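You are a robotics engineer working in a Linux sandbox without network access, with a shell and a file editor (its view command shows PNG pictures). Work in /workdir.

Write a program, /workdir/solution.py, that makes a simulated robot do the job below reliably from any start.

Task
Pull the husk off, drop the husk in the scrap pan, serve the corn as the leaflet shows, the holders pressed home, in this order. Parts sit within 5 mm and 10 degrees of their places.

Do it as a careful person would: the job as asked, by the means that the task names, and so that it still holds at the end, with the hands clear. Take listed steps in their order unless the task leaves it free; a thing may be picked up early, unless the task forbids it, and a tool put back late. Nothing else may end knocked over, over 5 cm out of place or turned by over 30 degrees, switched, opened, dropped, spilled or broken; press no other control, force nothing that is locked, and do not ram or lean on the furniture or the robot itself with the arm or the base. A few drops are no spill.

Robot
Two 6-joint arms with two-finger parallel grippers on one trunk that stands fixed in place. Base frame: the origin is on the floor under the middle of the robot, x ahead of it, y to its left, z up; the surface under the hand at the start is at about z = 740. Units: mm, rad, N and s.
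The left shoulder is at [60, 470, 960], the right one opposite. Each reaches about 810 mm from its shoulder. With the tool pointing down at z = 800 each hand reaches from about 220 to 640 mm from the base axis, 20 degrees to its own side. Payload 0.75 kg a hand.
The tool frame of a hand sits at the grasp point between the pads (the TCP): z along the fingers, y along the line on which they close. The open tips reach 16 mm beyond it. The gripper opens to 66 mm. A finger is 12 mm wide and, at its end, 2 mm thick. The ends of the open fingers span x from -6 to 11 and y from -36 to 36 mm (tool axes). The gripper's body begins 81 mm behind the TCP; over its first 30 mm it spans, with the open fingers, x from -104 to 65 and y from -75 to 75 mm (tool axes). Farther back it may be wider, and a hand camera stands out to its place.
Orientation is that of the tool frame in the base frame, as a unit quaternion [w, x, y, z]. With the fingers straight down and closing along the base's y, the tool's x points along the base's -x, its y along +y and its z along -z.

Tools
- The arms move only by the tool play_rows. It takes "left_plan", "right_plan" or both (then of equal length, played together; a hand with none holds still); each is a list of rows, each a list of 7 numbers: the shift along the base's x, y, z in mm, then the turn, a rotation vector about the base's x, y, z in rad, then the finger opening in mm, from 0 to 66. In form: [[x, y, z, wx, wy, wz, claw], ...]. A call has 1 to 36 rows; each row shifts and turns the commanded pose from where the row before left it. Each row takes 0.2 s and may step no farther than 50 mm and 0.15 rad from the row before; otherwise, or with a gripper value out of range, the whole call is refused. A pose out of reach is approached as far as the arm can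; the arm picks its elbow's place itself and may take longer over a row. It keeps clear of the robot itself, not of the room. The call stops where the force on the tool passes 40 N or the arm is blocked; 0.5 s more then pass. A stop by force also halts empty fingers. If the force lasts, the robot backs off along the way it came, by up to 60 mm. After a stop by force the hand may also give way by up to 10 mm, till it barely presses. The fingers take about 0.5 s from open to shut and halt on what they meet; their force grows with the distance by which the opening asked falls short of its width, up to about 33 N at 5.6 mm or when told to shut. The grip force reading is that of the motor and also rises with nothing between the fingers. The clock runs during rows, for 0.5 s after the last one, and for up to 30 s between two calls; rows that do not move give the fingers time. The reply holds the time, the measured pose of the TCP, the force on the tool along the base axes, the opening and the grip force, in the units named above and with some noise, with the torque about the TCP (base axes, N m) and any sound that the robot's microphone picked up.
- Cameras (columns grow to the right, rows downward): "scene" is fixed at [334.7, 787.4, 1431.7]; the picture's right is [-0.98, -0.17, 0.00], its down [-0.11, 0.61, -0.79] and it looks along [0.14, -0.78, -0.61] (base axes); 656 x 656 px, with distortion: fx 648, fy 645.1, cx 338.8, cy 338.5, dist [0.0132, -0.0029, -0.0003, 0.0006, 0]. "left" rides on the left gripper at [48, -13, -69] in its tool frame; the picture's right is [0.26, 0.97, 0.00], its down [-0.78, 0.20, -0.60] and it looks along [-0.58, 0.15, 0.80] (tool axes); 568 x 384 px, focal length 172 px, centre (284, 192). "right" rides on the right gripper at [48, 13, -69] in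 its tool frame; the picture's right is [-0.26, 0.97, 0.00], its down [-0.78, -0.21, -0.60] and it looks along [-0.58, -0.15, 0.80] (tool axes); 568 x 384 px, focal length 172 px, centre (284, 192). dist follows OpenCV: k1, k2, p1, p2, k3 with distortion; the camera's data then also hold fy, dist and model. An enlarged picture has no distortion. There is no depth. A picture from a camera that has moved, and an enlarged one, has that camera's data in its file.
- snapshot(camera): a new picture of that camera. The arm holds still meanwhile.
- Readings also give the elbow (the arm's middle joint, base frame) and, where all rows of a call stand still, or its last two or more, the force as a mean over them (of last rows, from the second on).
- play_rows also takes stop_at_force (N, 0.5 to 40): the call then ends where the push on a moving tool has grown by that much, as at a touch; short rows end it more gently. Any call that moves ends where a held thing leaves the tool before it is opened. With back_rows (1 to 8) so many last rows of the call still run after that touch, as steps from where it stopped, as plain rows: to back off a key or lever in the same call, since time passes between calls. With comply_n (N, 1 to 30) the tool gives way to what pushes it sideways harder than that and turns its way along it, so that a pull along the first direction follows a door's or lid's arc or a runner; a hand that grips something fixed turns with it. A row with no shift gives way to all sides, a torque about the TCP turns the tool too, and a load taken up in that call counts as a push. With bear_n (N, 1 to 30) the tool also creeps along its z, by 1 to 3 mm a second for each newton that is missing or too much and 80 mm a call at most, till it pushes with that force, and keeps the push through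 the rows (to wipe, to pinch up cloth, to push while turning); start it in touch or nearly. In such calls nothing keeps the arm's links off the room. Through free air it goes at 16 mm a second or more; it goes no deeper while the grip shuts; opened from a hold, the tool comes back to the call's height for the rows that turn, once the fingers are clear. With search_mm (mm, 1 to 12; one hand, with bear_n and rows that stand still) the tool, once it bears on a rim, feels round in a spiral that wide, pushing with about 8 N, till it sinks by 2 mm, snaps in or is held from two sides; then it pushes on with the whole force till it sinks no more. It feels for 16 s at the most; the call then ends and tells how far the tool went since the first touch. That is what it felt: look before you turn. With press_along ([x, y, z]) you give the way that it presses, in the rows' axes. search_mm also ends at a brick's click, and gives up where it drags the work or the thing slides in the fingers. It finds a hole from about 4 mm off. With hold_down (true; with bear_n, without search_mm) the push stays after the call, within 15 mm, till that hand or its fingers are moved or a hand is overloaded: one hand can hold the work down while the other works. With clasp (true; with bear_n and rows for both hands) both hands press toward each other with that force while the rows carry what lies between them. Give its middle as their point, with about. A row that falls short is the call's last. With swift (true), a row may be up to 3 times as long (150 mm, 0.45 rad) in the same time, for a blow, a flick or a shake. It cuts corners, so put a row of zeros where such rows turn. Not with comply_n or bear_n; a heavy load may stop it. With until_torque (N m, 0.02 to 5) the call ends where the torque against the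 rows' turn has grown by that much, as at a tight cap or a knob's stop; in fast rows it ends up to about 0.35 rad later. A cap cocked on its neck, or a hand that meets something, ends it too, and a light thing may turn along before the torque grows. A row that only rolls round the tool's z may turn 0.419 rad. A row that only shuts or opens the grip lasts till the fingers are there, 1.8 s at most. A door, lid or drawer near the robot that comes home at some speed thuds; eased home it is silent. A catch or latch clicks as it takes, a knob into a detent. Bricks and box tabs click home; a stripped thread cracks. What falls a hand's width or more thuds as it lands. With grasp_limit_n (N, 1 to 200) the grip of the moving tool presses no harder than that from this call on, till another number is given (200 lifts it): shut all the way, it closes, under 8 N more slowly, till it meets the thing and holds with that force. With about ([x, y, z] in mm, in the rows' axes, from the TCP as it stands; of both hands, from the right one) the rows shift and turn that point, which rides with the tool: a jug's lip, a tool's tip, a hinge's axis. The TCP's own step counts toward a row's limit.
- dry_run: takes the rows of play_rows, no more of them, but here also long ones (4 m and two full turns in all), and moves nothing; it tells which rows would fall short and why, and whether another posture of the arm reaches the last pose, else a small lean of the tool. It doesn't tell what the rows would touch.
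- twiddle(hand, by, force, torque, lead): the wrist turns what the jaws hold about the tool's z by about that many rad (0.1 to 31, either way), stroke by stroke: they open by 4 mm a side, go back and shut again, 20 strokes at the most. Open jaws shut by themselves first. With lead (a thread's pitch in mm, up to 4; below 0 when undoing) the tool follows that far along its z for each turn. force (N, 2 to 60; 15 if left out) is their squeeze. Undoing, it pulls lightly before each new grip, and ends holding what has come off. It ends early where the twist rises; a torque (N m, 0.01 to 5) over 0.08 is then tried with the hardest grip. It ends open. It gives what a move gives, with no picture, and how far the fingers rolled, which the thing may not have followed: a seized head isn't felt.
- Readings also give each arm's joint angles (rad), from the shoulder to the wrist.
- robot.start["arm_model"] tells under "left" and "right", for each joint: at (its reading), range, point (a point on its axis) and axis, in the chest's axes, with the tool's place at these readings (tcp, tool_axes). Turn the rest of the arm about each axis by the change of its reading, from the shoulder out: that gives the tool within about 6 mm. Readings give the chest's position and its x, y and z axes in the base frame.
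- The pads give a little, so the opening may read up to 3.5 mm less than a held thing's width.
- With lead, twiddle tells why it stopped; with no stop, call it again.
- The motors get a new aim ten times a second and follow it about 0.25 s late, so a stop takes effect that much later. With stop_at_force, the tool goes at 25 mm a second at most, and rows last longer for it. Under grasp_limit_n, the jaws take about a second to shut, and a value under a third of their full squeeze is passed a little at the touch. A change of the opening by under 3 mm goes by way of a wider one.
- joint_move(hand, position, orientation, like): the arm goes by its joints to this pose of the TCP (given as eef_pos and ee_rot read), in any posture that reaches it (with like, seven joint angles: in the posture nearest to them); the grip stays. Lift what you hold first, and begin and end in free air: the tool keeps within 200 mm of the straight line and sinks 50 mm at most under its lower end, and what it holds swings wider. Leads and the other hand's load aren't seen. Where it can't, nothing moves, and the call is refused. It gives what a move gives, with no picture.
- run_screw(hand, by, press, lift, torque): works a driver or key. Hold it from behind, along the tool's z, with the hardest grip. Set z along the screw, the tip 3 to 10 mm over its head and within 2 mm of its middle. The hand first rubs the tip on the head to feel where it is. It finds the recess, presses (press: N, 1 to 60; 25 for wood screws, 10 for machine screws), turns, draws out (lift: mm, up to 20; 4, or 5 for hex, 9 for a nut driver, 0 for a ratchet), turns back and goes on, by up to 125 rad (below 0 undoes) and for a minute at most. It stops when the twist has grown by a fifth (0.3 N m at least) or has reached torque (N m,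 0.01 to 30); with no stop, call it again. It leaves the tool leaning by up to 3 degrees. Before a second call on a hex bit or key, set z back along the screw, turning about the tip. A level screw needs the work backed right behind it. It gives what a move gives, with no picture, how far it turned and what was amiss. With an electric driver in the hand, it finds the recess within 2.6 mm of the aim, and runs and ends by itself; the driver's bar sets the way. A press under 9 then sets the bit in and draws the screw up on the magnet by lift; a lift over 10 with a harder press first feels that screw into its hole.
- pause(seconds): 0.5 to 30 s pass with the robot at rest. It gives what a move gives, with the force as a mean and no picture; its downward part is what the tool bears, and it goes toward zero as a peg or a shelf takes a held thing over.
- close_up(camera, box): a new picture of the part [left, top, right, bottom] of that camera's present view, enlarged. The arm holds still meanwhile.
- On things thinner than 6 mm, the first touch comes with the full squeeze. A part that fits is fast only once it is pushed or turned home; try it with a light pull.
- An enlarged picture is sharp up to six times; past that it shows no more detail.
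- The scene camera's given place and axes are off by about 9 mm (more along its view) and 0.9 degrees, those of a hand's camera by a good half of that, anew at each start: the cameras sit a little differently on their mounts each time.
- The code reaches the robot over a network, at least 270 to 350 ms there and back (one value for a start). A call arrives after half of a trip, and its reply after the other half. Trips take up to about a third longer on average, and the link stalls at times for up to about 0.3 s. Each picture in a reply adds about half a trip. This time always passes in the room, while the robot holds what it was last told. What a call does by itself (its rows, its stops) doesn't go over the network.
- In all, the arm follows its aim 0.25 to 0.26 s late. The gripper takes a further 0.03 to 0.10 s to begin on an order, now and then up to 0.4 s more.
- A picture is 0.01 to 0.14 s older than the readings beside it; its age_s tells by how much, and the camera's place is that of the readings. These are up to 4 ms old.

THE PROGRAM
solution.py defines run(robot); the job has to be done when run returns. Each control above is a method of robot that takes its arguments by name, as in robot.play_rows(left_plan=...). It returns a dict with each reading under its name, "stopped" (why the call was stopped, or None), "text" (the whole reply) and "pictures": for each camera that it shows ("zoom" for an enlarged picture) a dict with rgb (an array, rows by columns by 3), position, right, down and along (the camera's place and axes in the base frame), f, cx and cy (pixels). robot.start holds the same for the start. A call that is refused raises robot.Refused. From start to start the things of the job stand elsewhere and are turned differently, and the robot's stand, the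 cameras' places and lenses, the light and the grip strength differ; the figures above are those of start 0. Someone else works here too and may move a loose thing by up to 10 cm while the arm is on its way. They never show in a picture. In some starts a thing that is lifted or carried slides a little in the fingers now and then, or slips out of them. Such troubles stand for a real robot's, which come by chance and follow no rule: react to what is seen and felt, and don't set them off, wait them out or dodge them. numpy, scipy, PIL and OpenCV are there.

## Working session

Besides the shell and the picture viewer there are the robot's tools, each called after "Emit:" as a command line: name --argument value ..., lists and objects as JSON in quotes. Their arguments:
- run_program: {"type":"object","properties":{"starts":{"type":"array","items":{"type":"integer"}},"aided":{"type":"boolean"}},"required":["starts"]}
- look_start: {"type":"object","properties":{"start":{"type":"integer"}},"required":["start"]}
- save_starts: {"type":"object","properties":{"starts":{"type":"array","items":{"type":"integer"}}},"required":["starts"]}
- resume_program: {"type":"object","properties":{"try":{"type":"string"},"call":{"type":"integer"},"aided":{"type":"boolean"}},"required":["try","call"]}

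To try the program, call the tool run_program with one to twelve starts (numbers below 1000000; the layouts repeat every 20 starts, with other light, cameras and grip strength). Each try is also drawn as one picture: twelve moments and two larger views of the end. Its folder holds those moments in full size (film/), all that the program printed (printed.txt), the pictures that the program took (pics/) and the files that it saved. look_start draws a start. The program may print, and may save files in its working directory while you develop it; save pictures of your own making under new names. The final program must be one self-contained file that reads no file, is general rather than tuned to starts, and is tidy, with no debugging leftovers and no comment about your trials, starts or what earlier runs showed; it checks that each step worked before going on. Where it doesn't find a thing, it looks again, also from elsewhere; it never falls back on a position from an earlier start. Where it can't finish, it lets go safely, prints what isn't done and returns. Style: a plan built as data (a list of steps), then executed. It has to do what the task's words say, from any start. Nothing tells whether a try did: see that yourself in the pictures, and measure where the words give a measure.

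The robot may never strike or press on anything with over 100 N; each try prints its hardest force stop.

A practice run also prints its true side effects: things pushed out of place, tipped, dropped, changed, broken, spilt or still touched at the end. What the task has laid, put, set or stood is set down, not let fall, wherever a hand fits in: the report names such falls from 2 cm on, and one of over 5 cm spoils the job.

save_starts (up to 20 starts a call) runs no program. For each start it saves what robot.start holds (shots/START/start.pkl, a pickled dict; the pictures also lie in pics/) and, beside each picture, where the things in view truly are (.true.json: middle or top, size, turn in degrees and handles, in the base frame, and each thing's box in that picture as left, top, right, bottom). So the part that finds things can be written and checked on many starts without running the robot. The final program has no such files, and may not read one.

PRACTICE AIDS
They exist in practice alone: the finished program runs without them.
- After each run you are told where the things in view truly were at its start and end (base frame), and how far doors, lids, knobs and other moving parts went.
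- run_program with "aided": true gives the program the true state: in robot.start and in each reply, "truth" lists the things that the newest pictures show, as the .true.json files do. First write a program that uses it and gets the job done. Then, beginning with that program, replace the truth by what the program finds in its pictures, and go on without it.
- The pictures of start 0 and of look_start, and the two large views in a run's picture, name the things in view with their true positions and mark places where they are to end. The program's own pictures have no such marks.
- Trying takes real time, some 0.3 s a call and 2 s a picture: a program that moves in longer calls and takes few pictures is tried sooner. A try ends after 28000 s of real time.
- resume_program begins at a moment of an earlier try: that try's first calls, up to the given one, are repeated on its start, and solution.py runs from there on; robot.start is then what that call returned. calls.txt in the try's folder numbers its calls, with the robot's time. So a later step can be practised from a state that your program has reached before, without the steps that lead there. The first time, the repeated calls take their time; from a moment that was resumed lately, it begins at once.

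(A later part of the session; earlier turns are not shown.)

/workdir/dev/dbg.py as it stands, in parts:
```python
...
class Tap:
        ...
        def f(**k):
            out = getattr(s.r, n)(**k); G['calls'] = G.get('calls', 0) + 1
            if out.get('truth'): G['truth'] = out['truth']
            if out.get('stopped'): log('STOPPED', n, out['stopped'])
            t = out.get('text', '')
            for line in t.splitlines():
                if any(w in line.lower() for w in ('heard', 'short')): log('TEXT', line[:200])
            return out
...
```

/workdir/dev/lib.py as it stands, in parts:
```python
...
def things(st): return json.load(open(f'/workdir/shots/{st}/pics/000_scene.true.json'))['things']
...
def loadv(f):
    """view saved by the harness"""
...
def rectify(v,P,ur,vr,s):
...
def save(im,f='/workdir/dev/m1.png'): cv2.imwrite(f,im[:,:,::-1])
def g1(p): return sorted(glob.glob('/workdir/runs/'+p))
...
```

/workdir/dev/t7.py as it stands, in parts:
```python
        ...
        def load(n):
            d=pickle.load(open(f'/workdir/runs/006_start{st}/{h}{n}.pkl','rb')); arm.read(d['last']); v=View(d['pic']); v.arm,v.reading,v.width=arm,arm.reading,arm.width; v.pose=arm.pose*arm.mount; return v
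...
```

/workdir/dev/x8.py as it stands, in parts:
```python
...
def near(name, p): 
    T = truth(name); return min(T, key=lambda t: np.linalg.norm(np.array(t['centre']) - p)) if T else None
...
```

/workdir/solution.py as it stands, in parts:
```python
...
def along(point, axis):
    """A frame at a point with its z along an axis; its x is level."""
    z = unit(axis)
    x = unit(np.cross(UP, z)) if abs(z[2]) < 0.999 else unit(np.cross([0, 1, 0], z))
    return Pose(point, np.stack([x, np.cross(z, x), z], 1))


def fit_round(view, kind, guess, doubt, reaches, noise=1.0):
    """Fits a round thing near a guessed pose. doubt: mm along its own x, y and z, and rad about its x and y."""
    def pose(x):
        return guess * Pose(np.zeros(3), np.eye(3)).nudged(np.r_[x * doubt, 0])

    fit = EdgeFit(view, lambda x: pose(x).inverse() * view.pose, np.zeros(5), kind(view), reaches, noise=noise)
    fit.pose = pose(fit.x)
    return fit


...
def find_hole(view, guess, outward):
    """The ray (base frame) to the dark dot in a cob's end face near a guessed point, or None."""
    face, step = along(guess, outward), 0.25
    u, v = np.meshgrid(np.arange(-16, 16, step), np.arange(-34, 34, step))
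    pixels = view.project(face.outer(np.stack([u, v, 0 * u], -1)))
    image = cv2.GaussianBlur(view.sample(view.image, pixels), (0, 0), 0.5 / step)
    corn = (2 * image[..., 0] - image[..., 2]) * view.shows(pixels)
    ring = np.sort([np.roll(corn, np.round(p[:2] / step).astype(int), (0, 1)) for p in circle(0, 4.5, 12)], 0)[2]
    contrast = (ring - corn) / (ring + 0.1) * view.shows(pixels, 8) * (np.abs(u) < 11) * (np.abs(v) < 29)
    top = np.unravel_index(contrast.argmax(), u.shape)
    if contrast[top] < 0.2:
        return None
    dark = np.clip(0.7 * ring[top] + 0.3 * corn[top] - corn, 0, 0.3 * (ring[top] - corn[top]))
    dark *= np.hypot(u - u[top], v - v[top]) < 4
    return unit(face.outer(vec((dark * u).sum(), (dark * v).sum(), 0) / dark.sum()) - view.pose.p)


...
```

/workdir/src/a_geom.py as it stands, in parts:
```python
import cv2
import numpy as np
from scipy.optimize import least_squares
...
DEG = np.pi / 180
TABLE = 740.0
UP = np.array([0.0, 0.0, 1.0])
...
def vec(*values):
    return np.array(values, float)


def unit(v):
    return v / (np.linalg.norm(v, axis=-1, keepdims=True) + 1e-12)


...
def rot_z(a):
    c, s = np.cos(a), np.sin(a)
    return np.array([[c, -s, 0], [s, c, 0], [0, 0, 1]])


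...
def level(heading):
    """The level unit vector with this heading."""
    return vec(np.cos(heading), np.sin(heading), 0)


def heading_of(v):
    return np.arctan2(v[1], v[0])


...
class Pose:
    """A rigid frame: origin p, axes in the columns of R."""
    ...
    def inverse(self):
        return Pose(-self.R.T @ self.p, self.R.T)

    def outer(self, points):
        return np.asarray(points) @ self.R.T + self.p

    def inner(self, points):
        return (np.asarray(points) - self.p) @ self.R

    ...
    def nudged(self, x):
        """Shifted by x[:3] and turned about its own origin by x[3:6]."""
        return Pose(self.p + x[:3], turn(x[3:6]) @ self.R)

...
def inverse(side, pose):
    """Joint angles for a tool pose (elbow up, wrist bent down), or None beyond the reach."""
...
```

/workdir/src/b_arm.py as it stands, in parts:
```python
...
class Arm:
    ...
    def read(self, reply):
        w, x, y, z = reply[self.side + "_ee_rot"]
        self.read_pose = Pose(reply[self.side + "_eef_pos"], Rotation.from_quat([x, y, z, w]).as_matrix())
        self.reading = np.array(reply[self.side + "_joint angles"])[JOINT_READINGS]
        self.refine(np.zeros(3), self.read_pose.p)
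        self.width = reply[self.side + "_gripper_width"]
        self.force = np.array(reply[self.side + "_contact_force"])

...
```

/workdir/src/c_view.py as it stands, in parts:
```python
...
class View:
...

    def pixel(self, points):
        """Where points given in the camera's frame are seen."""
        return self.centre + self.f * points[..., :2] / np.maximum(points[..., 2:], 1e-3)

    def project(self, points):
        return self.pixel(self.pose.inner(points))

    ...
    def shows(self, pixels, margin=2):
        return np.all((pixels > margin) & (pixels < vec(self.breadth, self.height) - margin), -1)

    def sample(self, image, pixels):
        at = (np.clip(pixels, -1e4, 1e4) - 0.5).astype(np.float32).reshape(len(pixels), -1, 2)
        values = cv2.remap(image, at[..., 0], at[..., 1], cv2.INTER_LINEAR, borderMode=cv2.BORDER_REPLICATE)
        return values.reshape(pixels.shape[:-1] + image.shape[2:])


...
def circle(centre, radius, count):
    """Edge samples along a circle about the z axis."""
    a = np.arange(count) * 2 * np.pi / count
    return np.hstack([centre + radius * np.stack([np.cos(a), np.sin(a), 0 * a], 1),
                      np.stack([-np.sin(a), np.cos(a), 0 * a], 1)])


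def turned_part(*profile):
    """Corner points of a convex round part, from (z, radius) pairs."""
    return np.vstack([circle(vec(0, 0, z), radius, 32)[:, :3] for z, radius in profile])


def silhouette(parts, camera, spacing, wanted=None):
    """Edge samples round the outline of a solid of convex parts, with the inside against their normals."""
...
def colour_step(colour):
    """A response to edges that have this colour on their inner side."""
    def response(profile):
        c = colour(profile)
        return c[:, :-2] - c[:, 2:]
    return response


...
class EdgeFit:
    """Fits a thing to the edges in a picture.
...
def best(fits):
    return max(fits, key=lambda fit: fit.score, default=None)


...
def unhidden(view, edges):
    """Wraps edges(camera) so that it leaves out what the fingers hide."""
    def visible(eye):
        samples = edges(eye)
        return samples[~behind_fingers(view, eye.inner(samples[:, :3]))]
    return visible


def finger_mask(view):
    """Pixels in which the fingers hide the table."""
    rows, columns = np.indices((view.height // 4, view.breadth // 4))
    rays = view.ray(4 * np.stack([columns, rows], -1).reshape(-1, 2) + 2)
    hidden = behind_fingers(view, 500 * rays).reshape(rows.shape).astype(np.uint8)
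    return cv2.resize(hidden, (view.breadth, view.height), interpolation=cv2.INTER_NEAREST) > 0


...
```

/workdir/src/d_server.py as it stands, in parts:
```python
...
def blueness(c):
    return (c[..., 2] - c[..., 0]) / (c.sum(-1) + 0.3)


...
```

View /workdir/dev/m1.png

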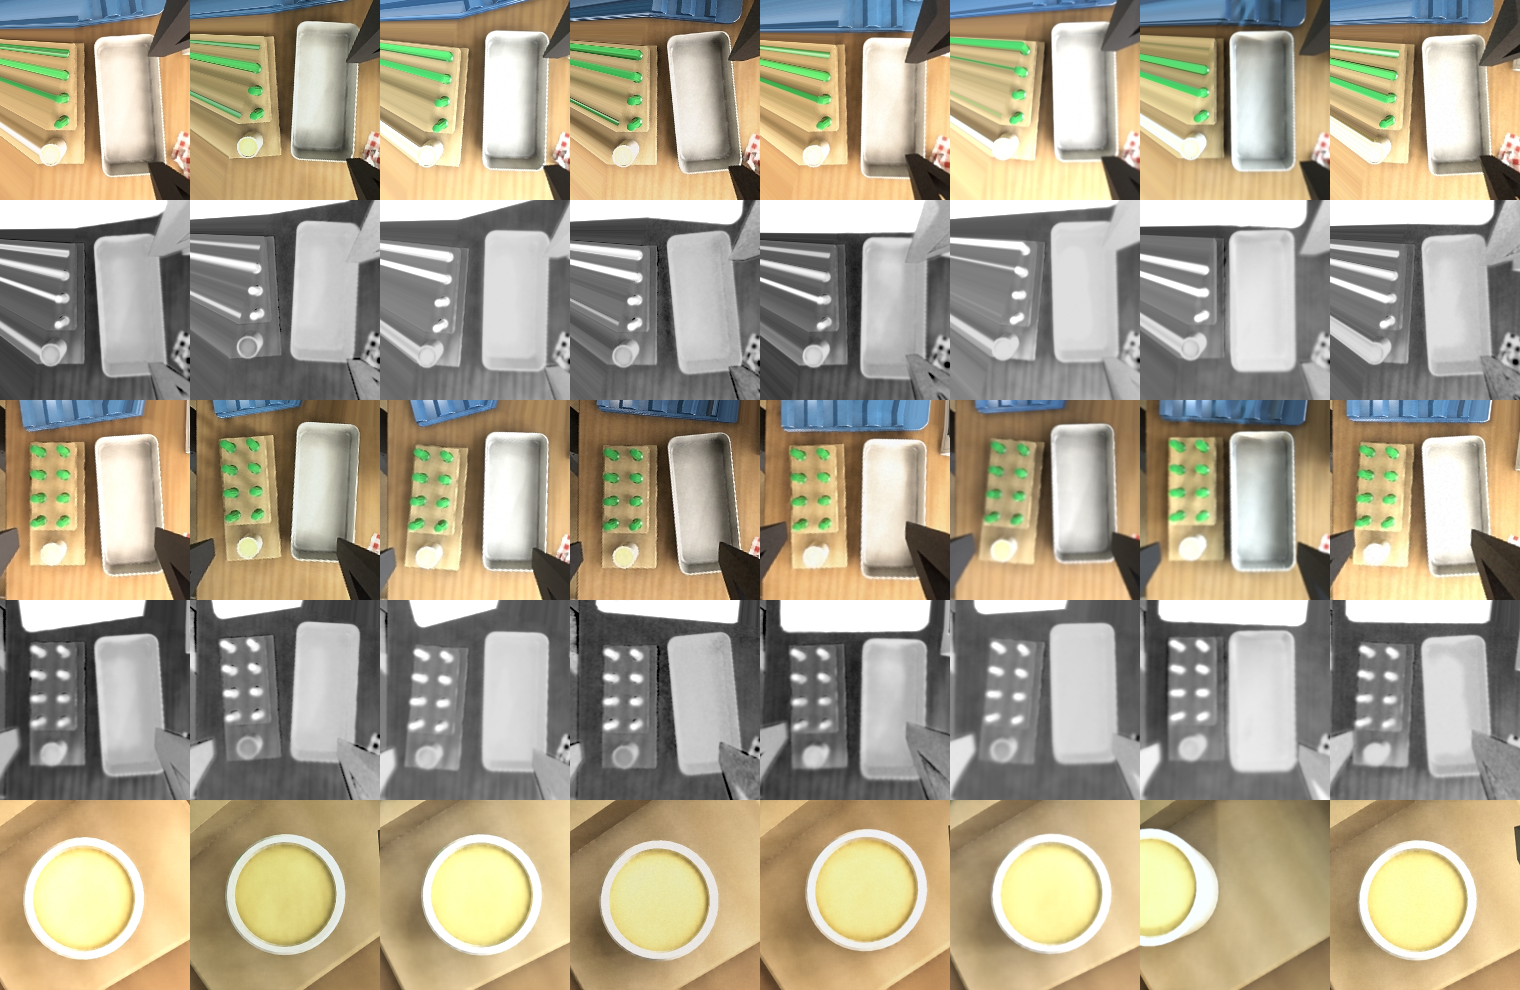

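```bash
cd /workdir/dev; cat > t27.py <<'E'
exec(open('lib.py').read())
def axis_of(t):
    d = level(t['yaw'] * DEG); return d if d[1] > 0 else -d
ims=[]
for s in (24,31,34):
    p,R,T0=pickle.load(open(f'../runs/016_start{s}/map.pkl','rb')); M=Pose(p,R)
    cobs=sorted([t for t in T0 if t['name']=='trimmed cob'],key=lambda t:t['centre'][0])
    if s==24: print([(t['name'],t.get('size')) for t in T0 if t['name']!='corn holder'])
    for tag,c in (('near30',cobs[0]),('near0',cobs[-1])):
        v=loadv(g1(f'016_start{s}/v*{tag}.pkl')[0]); a=M.R@axis_of(c); P=Pose(M.outer(c['centre']),np.stack([np.cross(a,UP),a,UP],1))
        ims.append(rectify(v,P,(-42,42),(-90,185),3))
save(np.hstack(ims))
print({tuple(t['size']) for s in range(20) for t in things(s) if t['name'] in('trimmed cob','husk','butter crock')})
E
python3 t27.py
```

```text
[('husk', [53.0, 53.0, 204.0]), ('scrap pan inside', [260.0, 112.0]), ('corn server', [184.0, 324.0, 18.0]), ('trimmed cob', [44.0, 44.0, 150.0]), ('trimmed cob', [44.0, 44.0, 150.0]), ('trimmed cob', [44.0, 44.0, 150.0]), ('trimmed cob', [44.0, 44.0, 150.0]), ('butter crock', [44.0, 44.0, 36.0])]
{(44.0, 44.0, 36.0), (53.0, 53.0, 204.0), (44.0, 44.0, 150.0)}
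```

View /workdir/dev/m1.png

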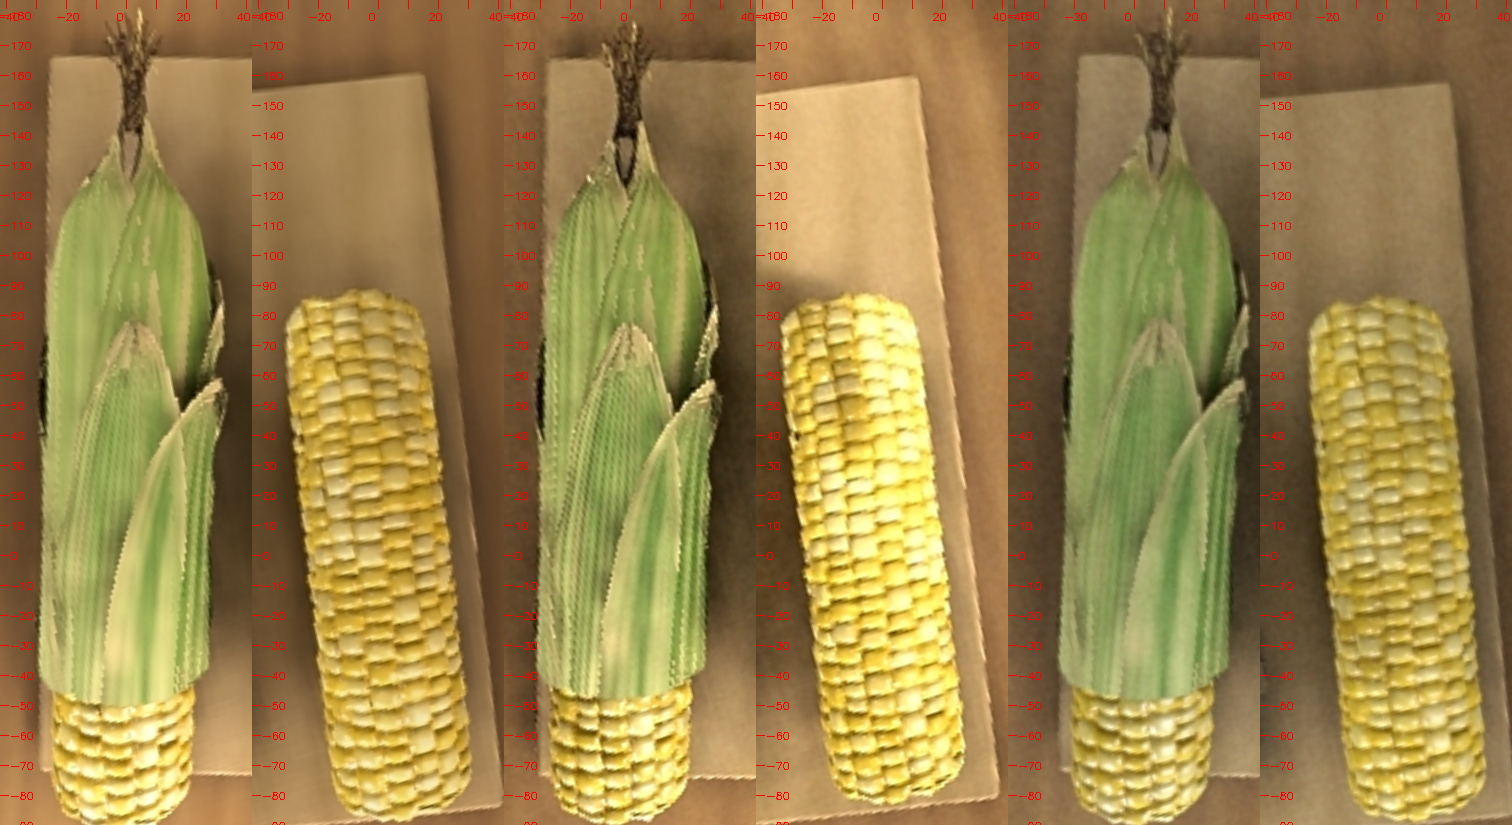

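```bash
cd /workdir/dev; python3 - <<'E'
import pickle
for s in (24,31,34):
    p,R,T0=pickle.load(open(f'../runs/016_start{s}/map.pkl','rb'))
    print([(t['centre'],t['yaw']) for t in T0 if t['name']in('trimmed cob','husk')])
print([t for t in T0 if t['name']=='trimmed cob'][0])
E
```

```text
[([326.0, 312.0, 778.0], -88.0), ([330.0, 245.0, 778.0], 94.0), ([406.0, 258.0, 774.0], -92.0), ([483.0, 262.0, 774.0], -92.0), ([560.0, 266.0, 774.0], -93.0)]
[([340.0, 366.0, 778.0], -100.0), ([329.0, 300.0, 778.0], 82.0), ([406.0, 297.0, 774.0], -105.0), ([482.0, 284.0, 774.0], -105.0), ([559.0, 272.0, 774.0], -105.0)]
[([330.0, 315.0, 778.0], -91.0), ([330.0, 248.0, 778.0], 91.0), ([407.0, 257.0, 774.0], -95.0), ([484.0, 257.0, 774.0], -95.0), ([561.0, 257.0, 774.0], -96.0)]
{'name': 'trimmed cob', 'centre': [330.0, 248.0, 778.0], 'size': [44.0, 44.0, 150.0], 'yaw': 91.0, 'tilt': 90, 'foot_top_z': [756.0, 800.0]}
```

```bash
cd /workdir; cat > src/e_things.py <<'E'


# ---------------------------------------------------------------- round things
# Each has its axis along the z of its frame.

def along(point, axis):
    """A frame at a point with its z along an axis; its x is level."""
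    z = unit(axis)
    x = unit(np.cross(UP, z)) if abs(z[2]) < 0.999 else unit(np.cross([0, 1, 0], z))
    return Pose(point, np.stack([x, np.cross(z, x), z], 1))


def greenness(c):
    return np.minimum(c[..., 1] - c[..., 0], 1.5 * (c[..., 1] - c[..., 2])) / (c.sum(-1) + 0.3)


def holder_green(c):
    return 1.5 * np.clip(greenness(c), -0.02, 0.14)


def leaf_green(c):
    return 2.5 * np.clip(greenness(c), -0.06, 0.03)


def corn_yellow(c):
    red = np.maximum(c[..., 0] - c[..., 1], 0)
    return 1.5 * np.clip((c[..., 1] - c[..., 2] - 1.7 * red) / (c.sum(-1) + 0.3), -0.03, 0.09)


def china_white(c):
    return 0.6 * c.min(-1)


def tin_grey(c):
    blue = blueness(c)
    return 1.5 * np.where(blue < 0.05, np.clip(blue, -0.12, 0), -0.12)


class Kind:
    """A kind of round thing: its convex parts, the colour that sets it off, and the marks inside its outline."""

    def __init__(self, name, colour, *parts, marks=()):
        self.name, self.colour, self.marks = name, colour, marks
        self.parts = [turned_part(*profile) for profile in parts]
        self.points = np.vstack(self.parts)
        self.radius = self.points[:, 0].max()
        self.ends = vec(self.points[:, 2].min(), self.points[:, 2].max())

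    def features(self, view):
        def outline(eye):
            return silhouette(self.parts, eye, max(0.5, 2.5 * np.linalg.norm(eye.p) / view.f))

        return [(unhidden(view, edges), response)
                for edges, response in [(outline, colour_step(self.colour)), *self.marks]]


# A holder's frame lies under its collar, and z points along the handle, away from the spike.
# The husk has the frame of the cob in it, and z points to its tip. The other frames lie in the middle.
SPIKE, HANDLE = 20.0, 40.0
COB_RADIUS, COB_END, COB_AXIS_Z = 22.0, 75.0, 30.5
HUSK_MOUTH, CROCK_TOP = -35.0, 18.0
COB_PROFILE = [(s * z, r) for s in (-1, 1) for z, r in ((COB_END, 15), (73.5, 18.5), (70, 21), (62, COB_RADIUS))]
HUSK_PROFILE = [(HUSK_MOUTH, 26.5), (80, 26.5), (108, 22), (122, 14), (132, 6)]

HOLDER = Kind("holder", holder_green, [(0, 10.6), (0.8, 11), (3, 11), (5, 8.3)],
              [(5, 8.1), (8, 8.4), (34, 8.4), (39, 7), (HANDLE, 6)])
COB = Kind("cob", corn_yellow, COB_PROFILE)
HUSK = Kind("husk", leaf_green, HUSK_PROFILE)
CROCK = Kind("crock", china_white, [(-CROCK_TOP, 22), (CROCK_TOP, 22)])


def fit_round(view, kind, guess, doubt, reaches, noise=1.0):
    """Fits a round thing near a guessed pose. doubt: mm along its own x, y and z, and rad about its x and y."""
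    def pose(x):
        return guess * Pose(np.zeros(3), np.eye(3)).nudged(np.r_[x * doubt, 0])

    fit = EdgeFit(view, lambda x: pose(x).inverse() * view.pose, np.zeros(5), kind.features(view), reaches, noise=noise)
    fit.pose = pose(fit.x)
    return fit


def box_distance(points, half, radius=0.0):
    """Signed distance to a box round the origin, with these half sizes and rounded edges."""
    out = np.abs(points) - half + radius
    return np.linalg.norm(np.maximum(out, 0), axis=-1) + np.minimum(out.max(-1), 0) - radius


def patches(view, colour, near, reach, half, radius, yaws=(0,), count=8):
    """Level frames round a point in which a rounded box stands out in a colour, with its contrast, best first."""
    step = max(1.5, min(half) / 14)
    size = int((np.hypot(*half) + 12) / step)
    span = step * np.arange(-int(reach / step) - size, int(reach / step) + size + 1)
    ground = near + np.stack([*np.meshgrid(span, span), np.zeros((len(span),) * 2)], -1)
    pixels = view.project(ground)
    seen = (view.shows(pixels) & (view.sample(finger_mask(view).astype(np.uint8), pixels) == 0)).astype(np.float32)
    value = colour(view.sample(view.image, pixels)).astype(np.float32) * seen
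    stencil = (ground - near)[len(span) // 2 - size:, len(span) // 2 - size:][:2 * size + 1, :2 * size + 1]
    contrasts = []
    for yaw in yaws:
        depth = box_distance((stencil @ rot_z(yaw))[..., :2], half, radius)
        bands = [(band / band.sum()).astype(np.float32) for band in (abs(depth + 9) < 8, abs(depth - 6.5) < 4.5)]
        (inner, outer), shares = ([cv2.filter2D(image, -1, band) for band in bands] for image in (value, seen))
        shown = np.clip(np.minimum(*shares), 0, 1)
        contrasts.append((inner / np.maximum(shares[0], 0.1) - outer / np.maximum(shares[1], 0.1))
                         * np.sqrt(shown) * (shown > 0.35))
    contrast = np.max(contrasts, 0) * (np.linalg.norm(ground - near, axis=-1) < reach)
    found = []
    while len(found) < count and contrast.max() > 0.015:
        top = np.unravel_index(contrast.argmax(), contrast.shape)
        frame = Pose(ground[top], rot_z(yaws[np.argmax([c[top] for c in contrasts])]))
        found.append((frame, contrast[top]))
        contrast[box_distance(frame.inner(ground)[..., :2], half, radius) < 0.5 * min(half)] = 0
    return found


def find_lying(view, kind, near, reach, count=1):
    """The poses of things of this kind that lie round a point, best first."""
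    half, fits = vec(np.ptp(kind.ends) / 2, kind.radius), []
    for frame, _ in patches(view, kind.colour, near, reach, half, 8, np.arange(0, 180, 6) * DEG, count + 2):
        guesses = [along(frame.p - kind.ends.mean() * axis, axis) for axis in (frame.R[:, 0], -frame.R[:, 0])]
        fits.append(best(fit_round(view, kind, guess, vec(6, 3, 10, 0.01, 0.08), (9, 6, 3.5, 2.5), 3)
                         for guess in guesses))
    return sorted(fits, key=lambda fit: -fit.share)


def find_standing(view, kind, near, reach, count=1):
    """The poses of things of this kind that stand round a point, best first."""
    middle, fits = kind.ends.mean() * UP, []
    for frame, _ in patches(view, kind.colour, near + middle, reach, vec(1, 1) * kind.radius, kind.radius, count=count + 4):
        fits.append(fit_round(view, kind, along(frame.p - middle, UP), vec(5, 5, 1, 0.005, 0.005), (7, 4, 2.5, 1.5)))
    return sorted(fits, key=lambda fit: -fit.share)


PAN_HALF, PAN_RIM = vec(137.5, 62.5), TABLE + 50


def find_pan(view, near, reach):
    found = patches(view, tin_grey, vec(*near[:2], PAN_RIM), reach, PAN_HALF, 15, np.arange(45, 136, 2) * DEG, 1)
    return found


def find_hole(view, guess, outward):
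    """The ray (base frame) to the dark dot in a cob's end face near a guessed point, or None."""
    face, step = along(guess, outward), 0.25
    u, v = np.meshgrid(np.arange(-16, 16, step), np.arange(-34, 34, step))
    pixels = view.project(face.outer(np.stack([u, v, 0 * u], -1)))
    image = cv2.GaussianBlur(view.sample(view.image, pixels), (0, 0), 0.5 / step)
    corn = (2 * image[..., 0] - image[..., 2]) * view.shows(pixels)
    ring = np.sort([np.roll(corn, np.round(p[:2] / step).astype(int), (0, 1)) for p in circle(0, 4.5, 12)], 0)[2]
    contrast = (ring - corn) / (ring + 0.1) * view.shows(pixels, 8) * (np.abs(u) < 11) * (np.abs(v) < 29)
    top = np.unravel_index(contrast.argmax(), u.shape)
    if contrast[top] < 0.2:
        return None
    dark = np.clip(0.7 * ring[top] + 0.3 * corn[top] - corn, 0, 0.3 * (ring[top] - corn[top]))
    dark *= np.hypot(u - u[top], v - v[top]) < 4
    return unit(face.outer(vec((dark * u).sum(), (dark * v).sum(), 0) / dark.sum()) - view.pose.p)
E
cd dev; cat > t28.py <<'E'
exec(open('lib.py').read())
def err(M,T,name,p):
    c=[M.outer(t['centre']) for t in T if t['name']==name]; e=min((p-q for q in c),key=np.linalg.norm); return e.round(0)
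for s in (24,29,31,32,33,34):
    p,R,T0=pickle.load(open(f'../runs/016_start{s}/map.pkl','rb')); M=Pose(p,R); t=time.time()
    for tag in ('board','near30','near0'):
        v=loadv(g1(f'016_start{s}/v*{tag}.pkl')[0])
        print(s,tag,'cob ',' '.join(f"{f.share:.2f}/{f.score:.0f}{err(M,T0,'trimmed cob',f.pose.p)}" for f in find_lying(v,COB,vec(440,280,774),200,4)))
        print(s,tag,'husk',' '.join(f"{f.share:.2f}/{f.score:.0f}{err(M,T0,'trimmed cob',f.pose.p)}{f.pose.R[1,2]:.0f}" for f in find_lying(v,HUSK,vec(440,280,778),200,1)))
    print(time.time()-t)
E
python3 t28.py
```

```text
24 board cob  0.40/32[-3. -3.  0.] 0.33/26[ 0. -3.  0.] 0.31/22[ 2. -3. -0.] 0.20/14[-11. -13.  -4.] 0.13/9[ 44. -52.  -4.] 0.06/2[-50. 105.  -4.]
24 board husk 0.45/33[-2. -2.  0.]1 0.24/21[  9. -55.   4.]1 0.20/15[  1. -54.   4.]1
24 near30 cob  0.43/36[ 5. -4.  0.] 0.35/62[-10.  50.  -4.] 0.26/16[  8. -66.   1.] 0.23/34[ -2. -30.  -4.] 0.20/17[-31.  71.  -0.] 0.14/20[-20. -66.  -0.]
24 near30 husk 0.52/103[ 1. -6.  7.]1 0.18/27[  1. -11.   0.]-1 0.17/34[-6. 84.  0.]1
24 near0 cob  0.38/46[-2. -5. -1.] 0.32/59[ -1. -13.   1.] 0.27/19[-2. -4.  1.] 0.14/21[ 38. -62.  -1.] 0.13/22[-2. 79.  0.] 0.05/2[-54. -23.  -4.]
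24 near0 husk 0.09/5[ 7. -1. -0.]1 0.05/6[-16. -25.   4.]0 0.03/1[  55. -173.    0.]0
3.92940616607666
29 board cob  0.24/19[-6. -2.  0.] 0.17/7[ 3. 81.  0.] 0.17/13[-3. -2.  0.] 0.14/10[-13.  -7.  -4.] 0.14/10[-0. -4.  0.] 0.13/4[-48. 106.  -4.]
29 board husk 0.32/23[-3. -1.  0.]1 0.13/10[-4. -6.  0.]-1 0.05/2[-96. 122.   0.]-0
29 near30 cob  0.29/25[ 0. -3. -0.] 0.20/32[-2. 73. -4.] 0.20/12[0. 1. 1.] 0.20/14[-24.  75.  -0.] 0.17/27[ -6. -11.  -4.] 0.06/9[-35. -48.  -0.]
29 near30 husk 0.23/42[ 2. -2.  1.]1 0.13/19[  2. -11.   0.]-1 0.10/19[ 2. 88.  0.]1
29 near0 cob  0.21/33[-4. -2. -0.] 0.08/9[  3. -12.   0.] 0.05/5[  0. -18.  -4.] 0.04/2[-45. -12.  -4.] 0.03/5[ 36. -60.  -0.] 0.00/0[-42.  73.  -4.]
29 near0 husk 0.14/7[5. 2. 0.]1 0.06/4[-24.  -6.  -0.]1 0.03/3[ -11. -134.    4.]0
3.9276325702667236
31 board cob  0.54/38[-1.  0.  0.] 0.43/33[ 1. -2. -0.] 0.42/32[-0. -0.  0.] 0.34/12[15. 83.  0.] 0.29/21[-12.  -8.  -4.] 0.20/14[ 3. 76. -4.]
31 board husk 0.59/48[-5. -1. -0.]1 0.28/23[-15. -52.   4.]1 0.17/14[-6. -6.  0.]-1
31 near30 cob  0.55/47[ 1. -3. -0.] 0.31/18[-3.  1.  1.] 0.28/44[ 4. 70. -4.] 0.24/38[ -9. -14.  -4.] 0.24/18[-15.  76.  -0.] 0.10/15[-41. -60.  -0.]
31 near30 husk 0.43/80[-3. -7.  5.]1 0.16/30[12. 82. -0.]1 0.16/25[ -3. -10.   1.]-1
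31 near0 cob  0.42/70[-3. -8.  0.] 0.33/37[-3. -6. -0.] 0.16/24[15. 78.  0.] 0.10/15[ 22. -65.  -0.] 0.10/7[ -0. -17.   0.] 0.03/2[-50.  -7.  -4.]
31 near0 husk 0.32/58[12. 50.  6.]-1 0.14/7[10. -1. -0.]1 0.06/5[ 3. -8. -0.]0
3.956718921661377
32 board cob  0.33/21[ 6. -2.  0.] 0.27/21[-3.  1.  0.] 0.24/19[-1.  1.  0.] 0.15/11[ -9. -11.  -4.] 0.15/5[ 9. 84.  0.] 0.09/3[-48. 104.  -4.]
32 board husk 0.37/27[-1. -1.  0.]1 0.16/13[-1. -5.  0.]-1 0.04/2[-99. 113.   0.]-0
32 near30 cob  0.31/26[ 4. -3.  0.] 0.23/12[0. 0. 1.] 0.19/15[-28.  70.  -0.] 0.17/27[-7. 70. -4.] 0.17/26[ -4. -18.  -4.] 0.07/9[ 41. -60.  -4.]
32 near30 husk 0.29/55[-1. -2.  2.]1 0.15/21[  2. -13.   0.]-1 0.11/22[-1. 86.  0.]1
32 near0 cob  0.24/40[ 1. -3.  0.] 0.18/21[ -1. -11.  -0.] 0.09/14[ 3. 82.  0.] 0.09/13[ 36. -62.  -0.] 0.07/5[  0. -14.   1.] 0.03/2[-47. -17.  -4.]
32 near0 husk 0.13/6[-35.  -7.  -0.]1 0.10/8[  3. -12.   0.]-0 0.09/4[10. -0. -0.]1
3.955623149871826
33 board cob  0.45/35[-9. -2.  0.] 0.29/22[-0.  5.  0.] 0.28/20[-16.  -5.  -4.] 0.22/17[-2.  4.  0.] 0.19/14[-16.  78.  -4.] 0.06/4[-44.  70.  -0.]
33 board husk 0.58/47[-7. -0.  0.]1 0.30/25[-8. 39.  4.]-1 0.26/12[-1. 43.  4.]1
33 near30 cob  0.47/42[ 1. -4. -0.] 0.46/28[-1. -0.  2.] 0.23/37[-11.  70.  -4.] 0.22/34[-10. -16.  -4.] 0.20/14[ -1. -97.  -0.] 0.07/11[ 34. -40.  -4.]
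33 near30 husk 0.43/81[-4. -3.  3.]1 0.21/40[-5. 89. -0.]1 0.20/30[ -4. -12.   1.]-1
33 near0 cob  0.28/33[ -1. -10.   0.] 0.18/17[ 13. -57.  -4.] 0.15/26[-2. -7. -0.] 0.09/12[ 24. -55.   0.] 0.06/3[-54. -15.  -4.] 0.06/4[  4. -19.  -0.]
33 near0 husk 0.30/55[  1. -48.   5.]1 0.15/7[-28.  -2.  -0.]1 0.05/4[   5. -171.    3.]0
3.9115052223205566
34 board cob  0.32/24[ 9. -1.  0.] 0.27/21[1. 0. 0.] 0.26/21[3. 2. 0.] 0.19/14[-6. 58. -4.] 0.14/10[  7. -28.  -4.] 0.06/4[-37.  74.   0.]
34 board husk 0.48/39[2. 3. 0.]1 0.15/12[ 2. -4.  0.]-1 0.03/3[ 8. 19. -0.]-1
34 near30 cob  0.41/40[ 9. -5. -0.] 0.32/22[ 6. -2.  1.] 0.23/38[-1. 72. -4.] 0.22/38[ -0. -14.  -4.] 0.20/15[-20.  76.  -0.] 0.08/12[-29. -68.   0.]
34 near30 husk 0.38/75[ 5. -4.  5.]1 0.16/24[  3. -13.   0.]-1 0.13/26[ 4. 87. -0.]1
34 near0 cob  0.33/41[ 3. -6. -0.] 0.30/53[ 4. -7.  1.] 0.19/24[ 24. -63.  -0.] 0.13/21[ 37. -65.  -1.] 0.13/20[ 7. 76.  0.] 0.05/3[-47. -16.  -4.]
34 near0 husk 0.17/7[-34.  -7.  -0.]1 0.09/5[12.  0.  0.]1 0.05/3[ -37. -172.    4.]-0
3.8877007961273193
```

```bash
cd /workdir; python3 - <<'E'
import re
p='src/c_view.py'; s=open(p).read()
s=s.replace('''    def pixel(self, points):
        """Where''','''    def coarser(self, times):
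        """The same view with pixels so many times as wide."""
        view = copy.copy(self)
        view.image = cv2.resize(self.image, None, fx=1 / times, fy=1 / times, interpolation=cv2.INTER_AREA)
        view.f, view.centre, (view.height, view.breadth) = self.f / times, self.centre / times, view.image.shape[:2]
        return view

    def pixel(self, points):
        """Where''')
open(p,'w').write(s)
p='src/a_geom.py'; s=open(p).read()
s=s.replace("import cv2\n","import copy\n\nimport cv2\n",1); open(p,'w').write(s)
p='src/e_things.py'; s=open(p).read()
s=s.replace('''its convex parts, the colour that sets it off, and the marks inside its outline."""

    def __init__(self, name, colour, *parts, marks=()):
        self.name, self.colour, self.marks = name, colour, marks''','''the colour that sets it off, the size of its grain in mm, and its convex parts."""

    def __init__(self, name, colour, grain, *parts, marks=()):
        self.name, self.colour, self.grain, self.marks = name, colour, grain, marks''')
s=s.replace('holder_green, [(0','holder_green, 0, [(0').replace('corn_yellow, COB','corn_yellow, 2.5, COB').replace('leaf_green, HUSK','leaf_green, 2.5, HUSK').replace('china_white, [','china_white, 0, [')
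s=s.replace('''    fit = EdgeFit(view, lambda x: pose(x)''','''    view = view.coarser(max(1, kind.grain * view.f / np.linalg.norm(guess.p - view.pose.p)))
    fit = EdgeFit(view, lambda x: pose(x)''')
s=s.replace("return 2.5 * np.clip(green","return 3.5 * np.clip(green").replace("return 1.5 * np.clip((c[..., 1]","return 2.5 * np.clip((c[..., 1]")
s=s.replace("(9, 6, 3.5, 2.5), 3)","(12, 8, 5, 5), 1)").replace("max(0.5, 2.5 * np.linalg","max(0.5, 1.5 * np.linalg")
open(p,'w').write(s)
E
cd dev; sed -i 's/for f in find_lying(v,COB,vec(440,280,774),200,4))/for f in find_lying(v,COB,vec(440,280,774),200,4)[:5])/; s/\/{f.score:.0f}//g' t28.py; python3 t28.py
```

```text
24 board cob  0.60[ 3. -1.  4.] 0.51[ 1. -2.  2.] 0.49[-2. -3.  1.] 0.38[-9. -6. -4.] 0.30[-57. 107.  -4.]
24 board husk 0.64[-2. -1.  1.]1 0.42[ 2. 37.  3.]-1 0.39[  1. -53.   4.]1
24 near30 cob  0.75[ 4. -2.  3.] 0.55[  8. -66.   2.] 0.51[-10.  51.  -4.] 0.40[ -3. -22.  -2.] 0.37[-31.  71.  -0.]
24 near30 husk 0.77[ 1. -6.  8.]1 0.37[  1. -10.   2.]-1 0.30[-12. 166.   0.]-1
24 near0 cob  0.90[1. 1. 8.] 0.84[ 1. -2.  4.] 0.78[ 1. -1.  5.] 0.41[ 38. -62.  -2.] 0.33[-2. 77.  1.]
24 near0 husk 0.85[  52. -183.    3.]0 0.33[ 6. -1.  0.]1 0.15[-13. -25.   5.]0
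4.0526463985443115
29 board cob  0.52[-4.  1.  3.] 0.49[-6. -2.  1.] 0.47[ 2. -4.  1.] 0.36[ 3. 81.  0.] 0.30[-51. 106.  -4.]
29 board husk 0.52[-4. -0.  1.]1 0.21[-3. -2.  1.]-1 0.18[-101.  125.    0.]-0
29 near30 cob  0.83[ 2. -1.  3.] 0.75[0. 1. 3.] 0.48[-4. -7. -5.] 0.36[-23.  76.  -0.] 0.34[-3. 70. -4.]
29 near30 husk 0.70[ 1. -4.  6.]1 0.33[ 1. -7.  5.]-1 0.25[ 3. 93.  1.]1
29 near0 cob  0.76[-0.  1.  7.] 0.40[  1. -10.   1.] 0.21[ 32. -59.  -0.] 0.18[  1. -17.  -4.] 0.15[-46. -12.  -4.]
29 near0 husk 0.35[4. 2. 0.]1 0.26[-18.  -4.  -2.]1 0.05[ -26. -127.    3.]-0
4.142654895782471
31 board cob  0.71[-1.  1.  3.] 0.70[1. 1. 4.] 0.54[ 1. -1.  1.] 0.45[14. 83.  0.] 0.42[-11.  -3.  -4.]
31 board husk 0.72[-4. -0. -0.]1 0.40[-15. -52.   4.]1 0.25[-4. -1.  1.]-1
31 near30 cob  0.82[ 1. -2.  2.] 0.65[-2.  1.  2.] 0.47[-9. -8. -6.] 0.38[ 3. 68. -5.] 0.37[-15.  75.  -0.]
31 near30 husk 0.74[-2. -5.  6.]1 0.35[ -4. -11.   3.]-1 0.25[12. 82. -0.]1
31 near0 cob  0.90[-1.  3.  5.] 0.88[-0.  2.  4.] 0.45[ 4. -5. -1.] 0.34[ 22. -65.  -0.] 0.32[15. 79.  1.]
31 near0 husk 0.52[12. 51.  6.]-1 0.35[ 7. -1.  1.]1 0.30[-91.  28.   0.]-0
4.019639015197754
32 board cob  0.60[ 6. -1.  1.] 0.51[ 5. -1.  3.] 0.42[-3. -1.  1.] 0.35[ 7. 77.  0.] 0.34[-7. -6. -4.]
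32 board husk 0.54[-0. -0.  1.]1 0.22[-1. -5.  0.]-1 0.21[-102.  115.    0.]-0
32 near30 cob  0.91[-2.  2.  5.] 0.75[ 3. -1.  2.] 0.47[-6. -7. -4.] 0.39[-7. 69. -3.] 0.33[-28.  70.  -0.]
32 near30 husk 0.70[ 1. -5.  8.]1 0.33[  1. -11.   4.]-1 0.24[-1. 87.  0.]1
32 near0 cob  0.93[ 2. -1.  5.] 0.87[1. 0. 6.] 0.73[ 1. -2.  2.] 0.28[ 33. -63.  -0.] 0.26[ 2. 78.  1.]
32 near0 husk 0.39[ 6. -1.  2.]1 0.30[-35.  -6.  -0.]1 0.26[-99. -18.   0.]0
4.045718431472778
33 board cob  0.60[-9. -2.  1.] 0.49[-2.  3.  3.] 0.46[-4.  3.  3.] 0.40[-16.  -4.  -4.] 0.27[-15.  78.  -4.]
33 board husk 0.72[-6.  0.  2.]1 0.49[-7. 40.  1.]-1 0.30[-1. 46.  4.]1
33 near30 cob  0.94[-4.  1.  5.] 0.78[-0. -2.  2.] 0.45[ -2. -96.   1.] 0.41[-10. -13.  -5.] 0.30[-12.  67.  -4.]
33 near30 husk 0.73[-3. -5.  6.]1 0.35[ -3. -12.   2.]-1 0.30[-5. 94. -1.]1
33 near0 cob  0.58[-3. -1.  2.] 0.45[-2. -4.  1.] 0.38[ 13. -57.  -5.] 0.31[ 19. -56.  -0.] 0.29[ 6. -5. -1.]
33 near0 husk 0.53[ 2. 53.  8.]-1 0.38[-23.  -2.  -2.]1 0.20[  58. -168.    2.]0
3.9284772872924805
34 board cob  0.55[ 8. -0.  3.] 0.47[4. 0. 2.] 0.39[-5. 55. -4.] 0.35[4. 0. 1.] 0.29[  7. -29.  -4.]
34 board husk 0.67[4. 4. 2.]1 0.23[ 4. -1.  0.]-1 0.08[ -1. -55.   4.]1
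34 near30 cob  0.91[ 3. -0.  6.] 0.79[ 7. -3.  2.] 0.51[-1. -7. -4.] 0.40[-2. 72. -4.] 0.36[-21.  76.  -1.]
34 near30 husk 0.72[ 5. -5.  7.]1 0.33[  5. -14.   4.]-1 0.25[ 4. 84. -0.]1
34 near0 cob  0.90[ 4. -3.  7.] 0.86[ 4. -3.  4.] 0.53[ 21. -64.  -2.] 0.37[ 36. -65.  -1.] 0.28[ 8. 75.  1.]
34 near0 husk 0.80[  23. -180.    6.]-0 0.36[-34.  -8.  -0.]1 0.34[9. 0. 2.]1
3.9637298583984375
```

```bash
cd /workdir/dev; cat > t29.py <<'E'
exec(open('lib.py').read())
def err(M,T,name,p,dz=0):
    c=[M.outer(t['centre'])+dz*UP for t in T if t['name']==name]; e=min((p-q for q in c),key=np.linalg.norm); return e.round(0)[:2]
for s in (24,25,27,29,31,32,33,34):
    p,R,T0=pickle.load(open(f'../runs/016_start{s}/map.pkl','rb')); M=Pose(p,R); t=time.time()
    v=loadv(g1(f'016_start{s}/v*both.pkl')[0])
    F=find_standing(v,HOLDER,vec(400,-270,776),220,8)
    print(s,'holders',' '.join(f"{f.share:.2f}" for f in F),np.abs([err(M,T0,'corn holder',f.pose.p,-10) for f in F[:8]]).max(0))
    print(s,'crock',' '.join(f"{f.share:.2f}{err(M,T0,'butter crock',f.pose.p)}" for f in find_standing(v,CROCK,vec(400,-300,770),220,1)[:4]))
    tp=[t for t in T0 if t['name'].startswith('scrap')][0]
    print(s,'pan',[(round(float(c),3),(f.p-M.outer(tp.get('centre',tp.get('top'))))[:2].round(),round(heading_of(f.R[:,0])/DEG),tp.get('yaw')) for f,c in find_pan(v,vec(500,-280),200)])
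    for tag in ('right_crock','right_run'):
        v=loadv(g1(f'016_start{s}/v*{tag}.pkl')[0]); c=M.outer([t for t in T0 if t['name']=='butter crock'][0]['centre'])
        print(s,tag,' '.join(f"{f.share:.2f}{err(M,v.truth,'butter crock',f.pose.p)}" for f in find_standing(v,CROCK,c,110,1)[:3]))
E
python3 t29.py
```

```text
24 holders 0.63 0.62 0.62 0.59 0.53 0.50 0.49 0.46 0.37 0.30 0.18 0.10 [4. 2.]
24 crock 0.76[-4. -1.] 0.29[103. 214.] 0.22[115.  22.] 0.12[107. 131.]
24 pan [(0.105, array([-4.,  1.]), 93, 94.0)]
24 right_crock 0.25[ -8. 102.] 0.18[45. 72.] 0.11[-9.  7.]
24 right_run 0.94[-3.  0.] 0.28[ 36. -12.] 0.01[-22.  69.]
25 holders 0.71 0.70 0.65 0.62 0.60 0.59 0.54 0.53 0.33 0.32 0.19 0.12 [1. 3.]
25 crock 0.83[-2. -2.] 0.38[118. 230.] 0.25[108.  36.] 0.25[109.  70.]
25 pan [(0.103, array([-2.,  1.]), 87, 87.0)]
25 right_crock 0.97[ 1. -0.] 0.26[ -9. 100.] 0.14[44. 71.]
25 right_run 0.93[ 1. -0.] 0.09[28. -8.] 0.03[-8. 59.]
27 holders 0.64 0.61 0.59 0.57 0.55 0.53 0.53 0.43 0.39 0.32 0.31 0.19 [3. 4.]
27 crock 0.76[ 1. -4.] 0.25[135.  39.] 0.24[135.  87.] 0.22[137. 177.]
27 pan [(0.093, array([ 4., -3.]), 89, 89.0)]
27 right_crock 0.65[ 3. -1.] 0.24[ 5. 94.] 0.18[56. 63.]
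27 right_run 0.87[ 3. -1.] 0.12[ 19. -11.] 0.11[-18.  -9.]
29 holders 0.69 0.63 0.62 0.60 0.60 0.58 0.56 0.55 0.32 0.28 0.24 0.16 [1. 2.]
29 crock 0.83[-3. -3.] 0.38[107. 218.] 0.25[125.  20.] 0.24[121.  58.]
29 pan [(0.1, array([-2., -1.]), 95, 96.0)]
29 right_crock 0.29[-8. 94.] 0.22[46. 69.] 0.11[-9.  4.]
29 right_run 0.95[-1. -1.] 0.28[ 37. -14.] 0.03[-46.  37.]
31 holders 0.54 0.54 0.54 0.52 0.45 0.45 0.41 0.40 0.31 0.23 0.15 0.11 [5. 3.]
31 crock 0.40[-0. -6.] 0.35[123. 213.] 0.25[118.  23.] 0.24[120. 173.]
31 pan [(0.096, array([ 5., -1.]), 89, 90.0)]
31 right_crock 0.97[ 5. -2.] 0.20[ 2. 98.] 0.15[52. 66.]
31 right_run 0.95[ 5. -1.] 0.07[-32.  31.] 0.07[ 35. -16.]
32 holders 0.53 0.47 0.46 0.45 0.45 0.44 0.44 0.38 0.28 0.22 0.10 0.09 [3. 5.]
32 crock 0.35[118. 227.] 0.25[122.  38.] 0.24[119. 189.] 0.12[120. 109.]
32 pan [(0.093, array([ 0., -3.]), 91, 92.0)]
32 right_crock 0.90[ 3. -1.] 0.29[ 9. 93.] 0.04[51. 59.]
32 right_run 0.16[-20.  61.] 0.15[1. 3.] 0.13[ 21. -12.]
33 holders 0.62 0.55 0.49 0.48 0.47 0.46 0.45 0.44 0.37 0.20 0.18 0.08 [2. 3.]
33 crock 0.33[-11.  -7.] 0.24[ 98. 212.] 0.17[97. 17.] 0.05[95. 98.]
33 pan [(0.081, array([-4.,  2.]), 89, 91.0)]
33 right_crock 0.83[-1. -0.] 0.28[19. 76.] 0.05[-10.  35.]
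33 right_run 0.98[-1. -0.] 0.14[ 26. -28.] 0.10[ 49. -28.]
34 holders 0.57 0.55 0.54 0.52 0.51 0.51 0.49 0.40 0.26 0.19 0.17 0.15 [3. 2.]
34 crock 0.58[-5. -3.] 0.28[123.  -0.] 0.27[113. 211.] 0.13[109. 180.]
34 pan [(0.089, array([-1.,  1.]), 93, 93.0)]
34 right_crock 0.94[-3. -0.] 0.28[-2. 96.] 0.18[49. 64.]
34 right_run 0.96[-3.  0.] 0.12[ 15. -13.] 0.01[-21.  64.]
```

```bash
cd /workdir/dev; cat > t29.py <<'E'
exec(open('lib.py').read())
def err(M,T,name,p,dz=0):
    c=[M.outer(t['centre'])+dz*UP for t in T if t['name']==name]; e=min((p-q for q in c),key=np.linalg.norm); return e.round(0)[:2]
for name,col in dict(G=lambda c:.6*c[...,1], GB=lambda c:.3*(c[...,1]+c[...,2]), RG=lambda c:.5*(c[...,1]-2*np.abs(c[...,0]-c[...,1])),RGB=lambda c:.4*(c[...,1]+.5*c[...,2]-2*np.abs(c[...,0]-c[...,1]))).items():
  print(name); CROCK.colour=col
  for s in (24,25,27,29,31,32,33,34):
    p,R,T0=pickle.load(open(f'../runs/016_start{s}/map.pkl','rb')); M=Pose(p,R); o=''
    for tag,r in (('both',220),('block',150),('right_crock',110),('right_run',110)):
        v=loadv(g1(f'016_start{s}/v*{tag}.pkl')[0]); c=M.outer([t for t in T0 if t['name']=='butter crock'][0]['centre'])
        F=find_standing(v,CROCK,c,r,1); o+=f"{F[0].share:.2f}{err(M,v.truth,'butter crock',F[0].pose.p)} {F[1].share:.2f} | "
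    print(s,o)
E
python3 t29.py
```

```text
G
24 0.47[-5. -0.] 0.11 | 0.50[-3. -1.] 0.26 | 0.79[-3.  1.] 0.06 | 0.78[-3.  0.] 0.04 | 
25 0.77[-2. -2.] 0.25 | 0.65[1. 0.] 0.23 | 0.97[ 1. -0.] 0.06 | 0.93[ 1. -0.] 0.02 | 
27 0.25[-21.  93.] 0.25 | 0.22[-13.  94.] 0.18 | 0.20[56. 63.] 0.06 | 0.76[ 3. -2.] 0.12 | 
29 0.77[-3. -3.] 0.26 | 0.62[-0. -1.] 0.15 | 0.78[-2. -1.] 0.22 | 0.84[-2. -1.] 0.11 | 
31 0.47[ 3. -3.] 0.26 | 0.44[ 4. -2.] 0.22 | 0.72[ 5. -1.] 0.06 | 0.90[ 5. -1.] 0.20 | 
32 0.35[-11. -12.] 0.25 | 0.39[ 1. -1.] 0.18 | 0.59[ 3. -1.] 0.06 | 0.72[ 3. -1.] 0.15 | 
33 0.18[97. 16.] 0.06 | 0.64[ 1. -2.] 0.25 | 0.67[-1. -0.] 0.10 | 0.96[-1. -0.] 0.12 | 
34 0.29[-34.  95.] 0.17 | 0.30[ 37. 143.] 0.25 | 0.57[-3. -0.] 0.07 | 0.87[-3.  0.] 0.09 | 
GB
24 0.64[-5. -0.] 0.22 | 0.60[-3. -1.] 0.25 | 0.93[-3.  0.] 0.06 | 0.93[-3.  0.] 0.03 | 
25 0.81[-2. -2.] 0.25 | 0.70[1. 0.] 0.24 | 0.97[ 1. -0.] 0.12 | 0.94[ 1. -0.] 0.09 | 
27 0.65[ 1. -4.] 0.25 | 0.54[ 2. -2.] 0.20 | 0.45[ 3. -1.] 0.20 | 0.89[ 3. -2.] 0.12 | 
29 0.82[-3. -3.] 0.26 | 0.75[-0. -1.] 0.16 | 0.92[-2. -1.] 0.22 | 0.93[-1. -1.] 0.28 | 
31 0.65[ 3. -3.] 0.26 | 0.58[ 4. -2.] 0.20 | 0.95[ 5. -2.] 0.07 | 0.93[ 5. -1.] 0.19 | 
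32 0.36[-11. -11.] 0.25 | 0.52[ 1. -1.] 0.15 | 0.76[ 3. -1.] 0.18 | 0.84[ 3. -1.] 0.13 | 
33 0.18[97. 16.] 0.06 | 0.66[ 2. -2.] 0.22 | 0.81[-1. -0.] 0.07 | 0.97[-1. -0.] 0.14 | 
34 0.33[-7. -5.] 0.28 | 0.48[-2. -0.] 0.25 | 0.82[-3. -0.] 0.19 | 0.96[-3.  0.] 0.12 | 
RG
24 0.34[-11.  -5.] 0.22 | 0.64[-3. -1.] 0.28 | 0.34[-8. 99.] 0.17 | 0.33[-7.  4.] 0.25 | 
25 0.81[-1. -2.] 0.30 | 0.69[1. 0.] 0.24 | 0.97[ 1. -0.] 0.34 | 0.93[1. 0.] 0.04 | 
27 0.38[-2. -7.] 0.30 | 0.55[ 2. -2.] 0.34 | 0.47[ 3. -1.] 0.31 | 0.89[ 3. -2.] 0.10 | 
29 0.84[-3. -3.] 0.26 | 0.77[-0. -1.] 0.22 | 0.94[-2. -1.] 0.32 | 0.94[-1. -1.] 0.06 | 
31 0.69[ 3. -3.] 0.26 | 0.30[ 40. 139.] 0.29 | 0.96[ 5. -1.] 0.38 | 0.95[ 5. -1.] 0.10 | 
32 0.76[-1. -5.] 0.25 | 0.57[ 1. -0.] 0.14 | 0.85[ 3. -1.] 0.35 | 0.89[ 3. -1.] 0.13 | 
33 0.33[-11.  -7.] 0.22 | 0.66[ 2. -2.] 0.28 | 0.31[20. 78.] 0.06 | 0.96[-1. -0.] 0.21 | Traceback (most recent call last):
  File "/workdir/dev/t29.py", line 10, in <module>
    F=find_standing(v,CROCK,c,r,1); o+=f"{F[0].share:.2f}{err(M,v.truth,'butter crock',F[0].pose.p)} {F[1].share:.2f} | "
                                                                                                      ~^^^
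IndexError: list index out of range
```

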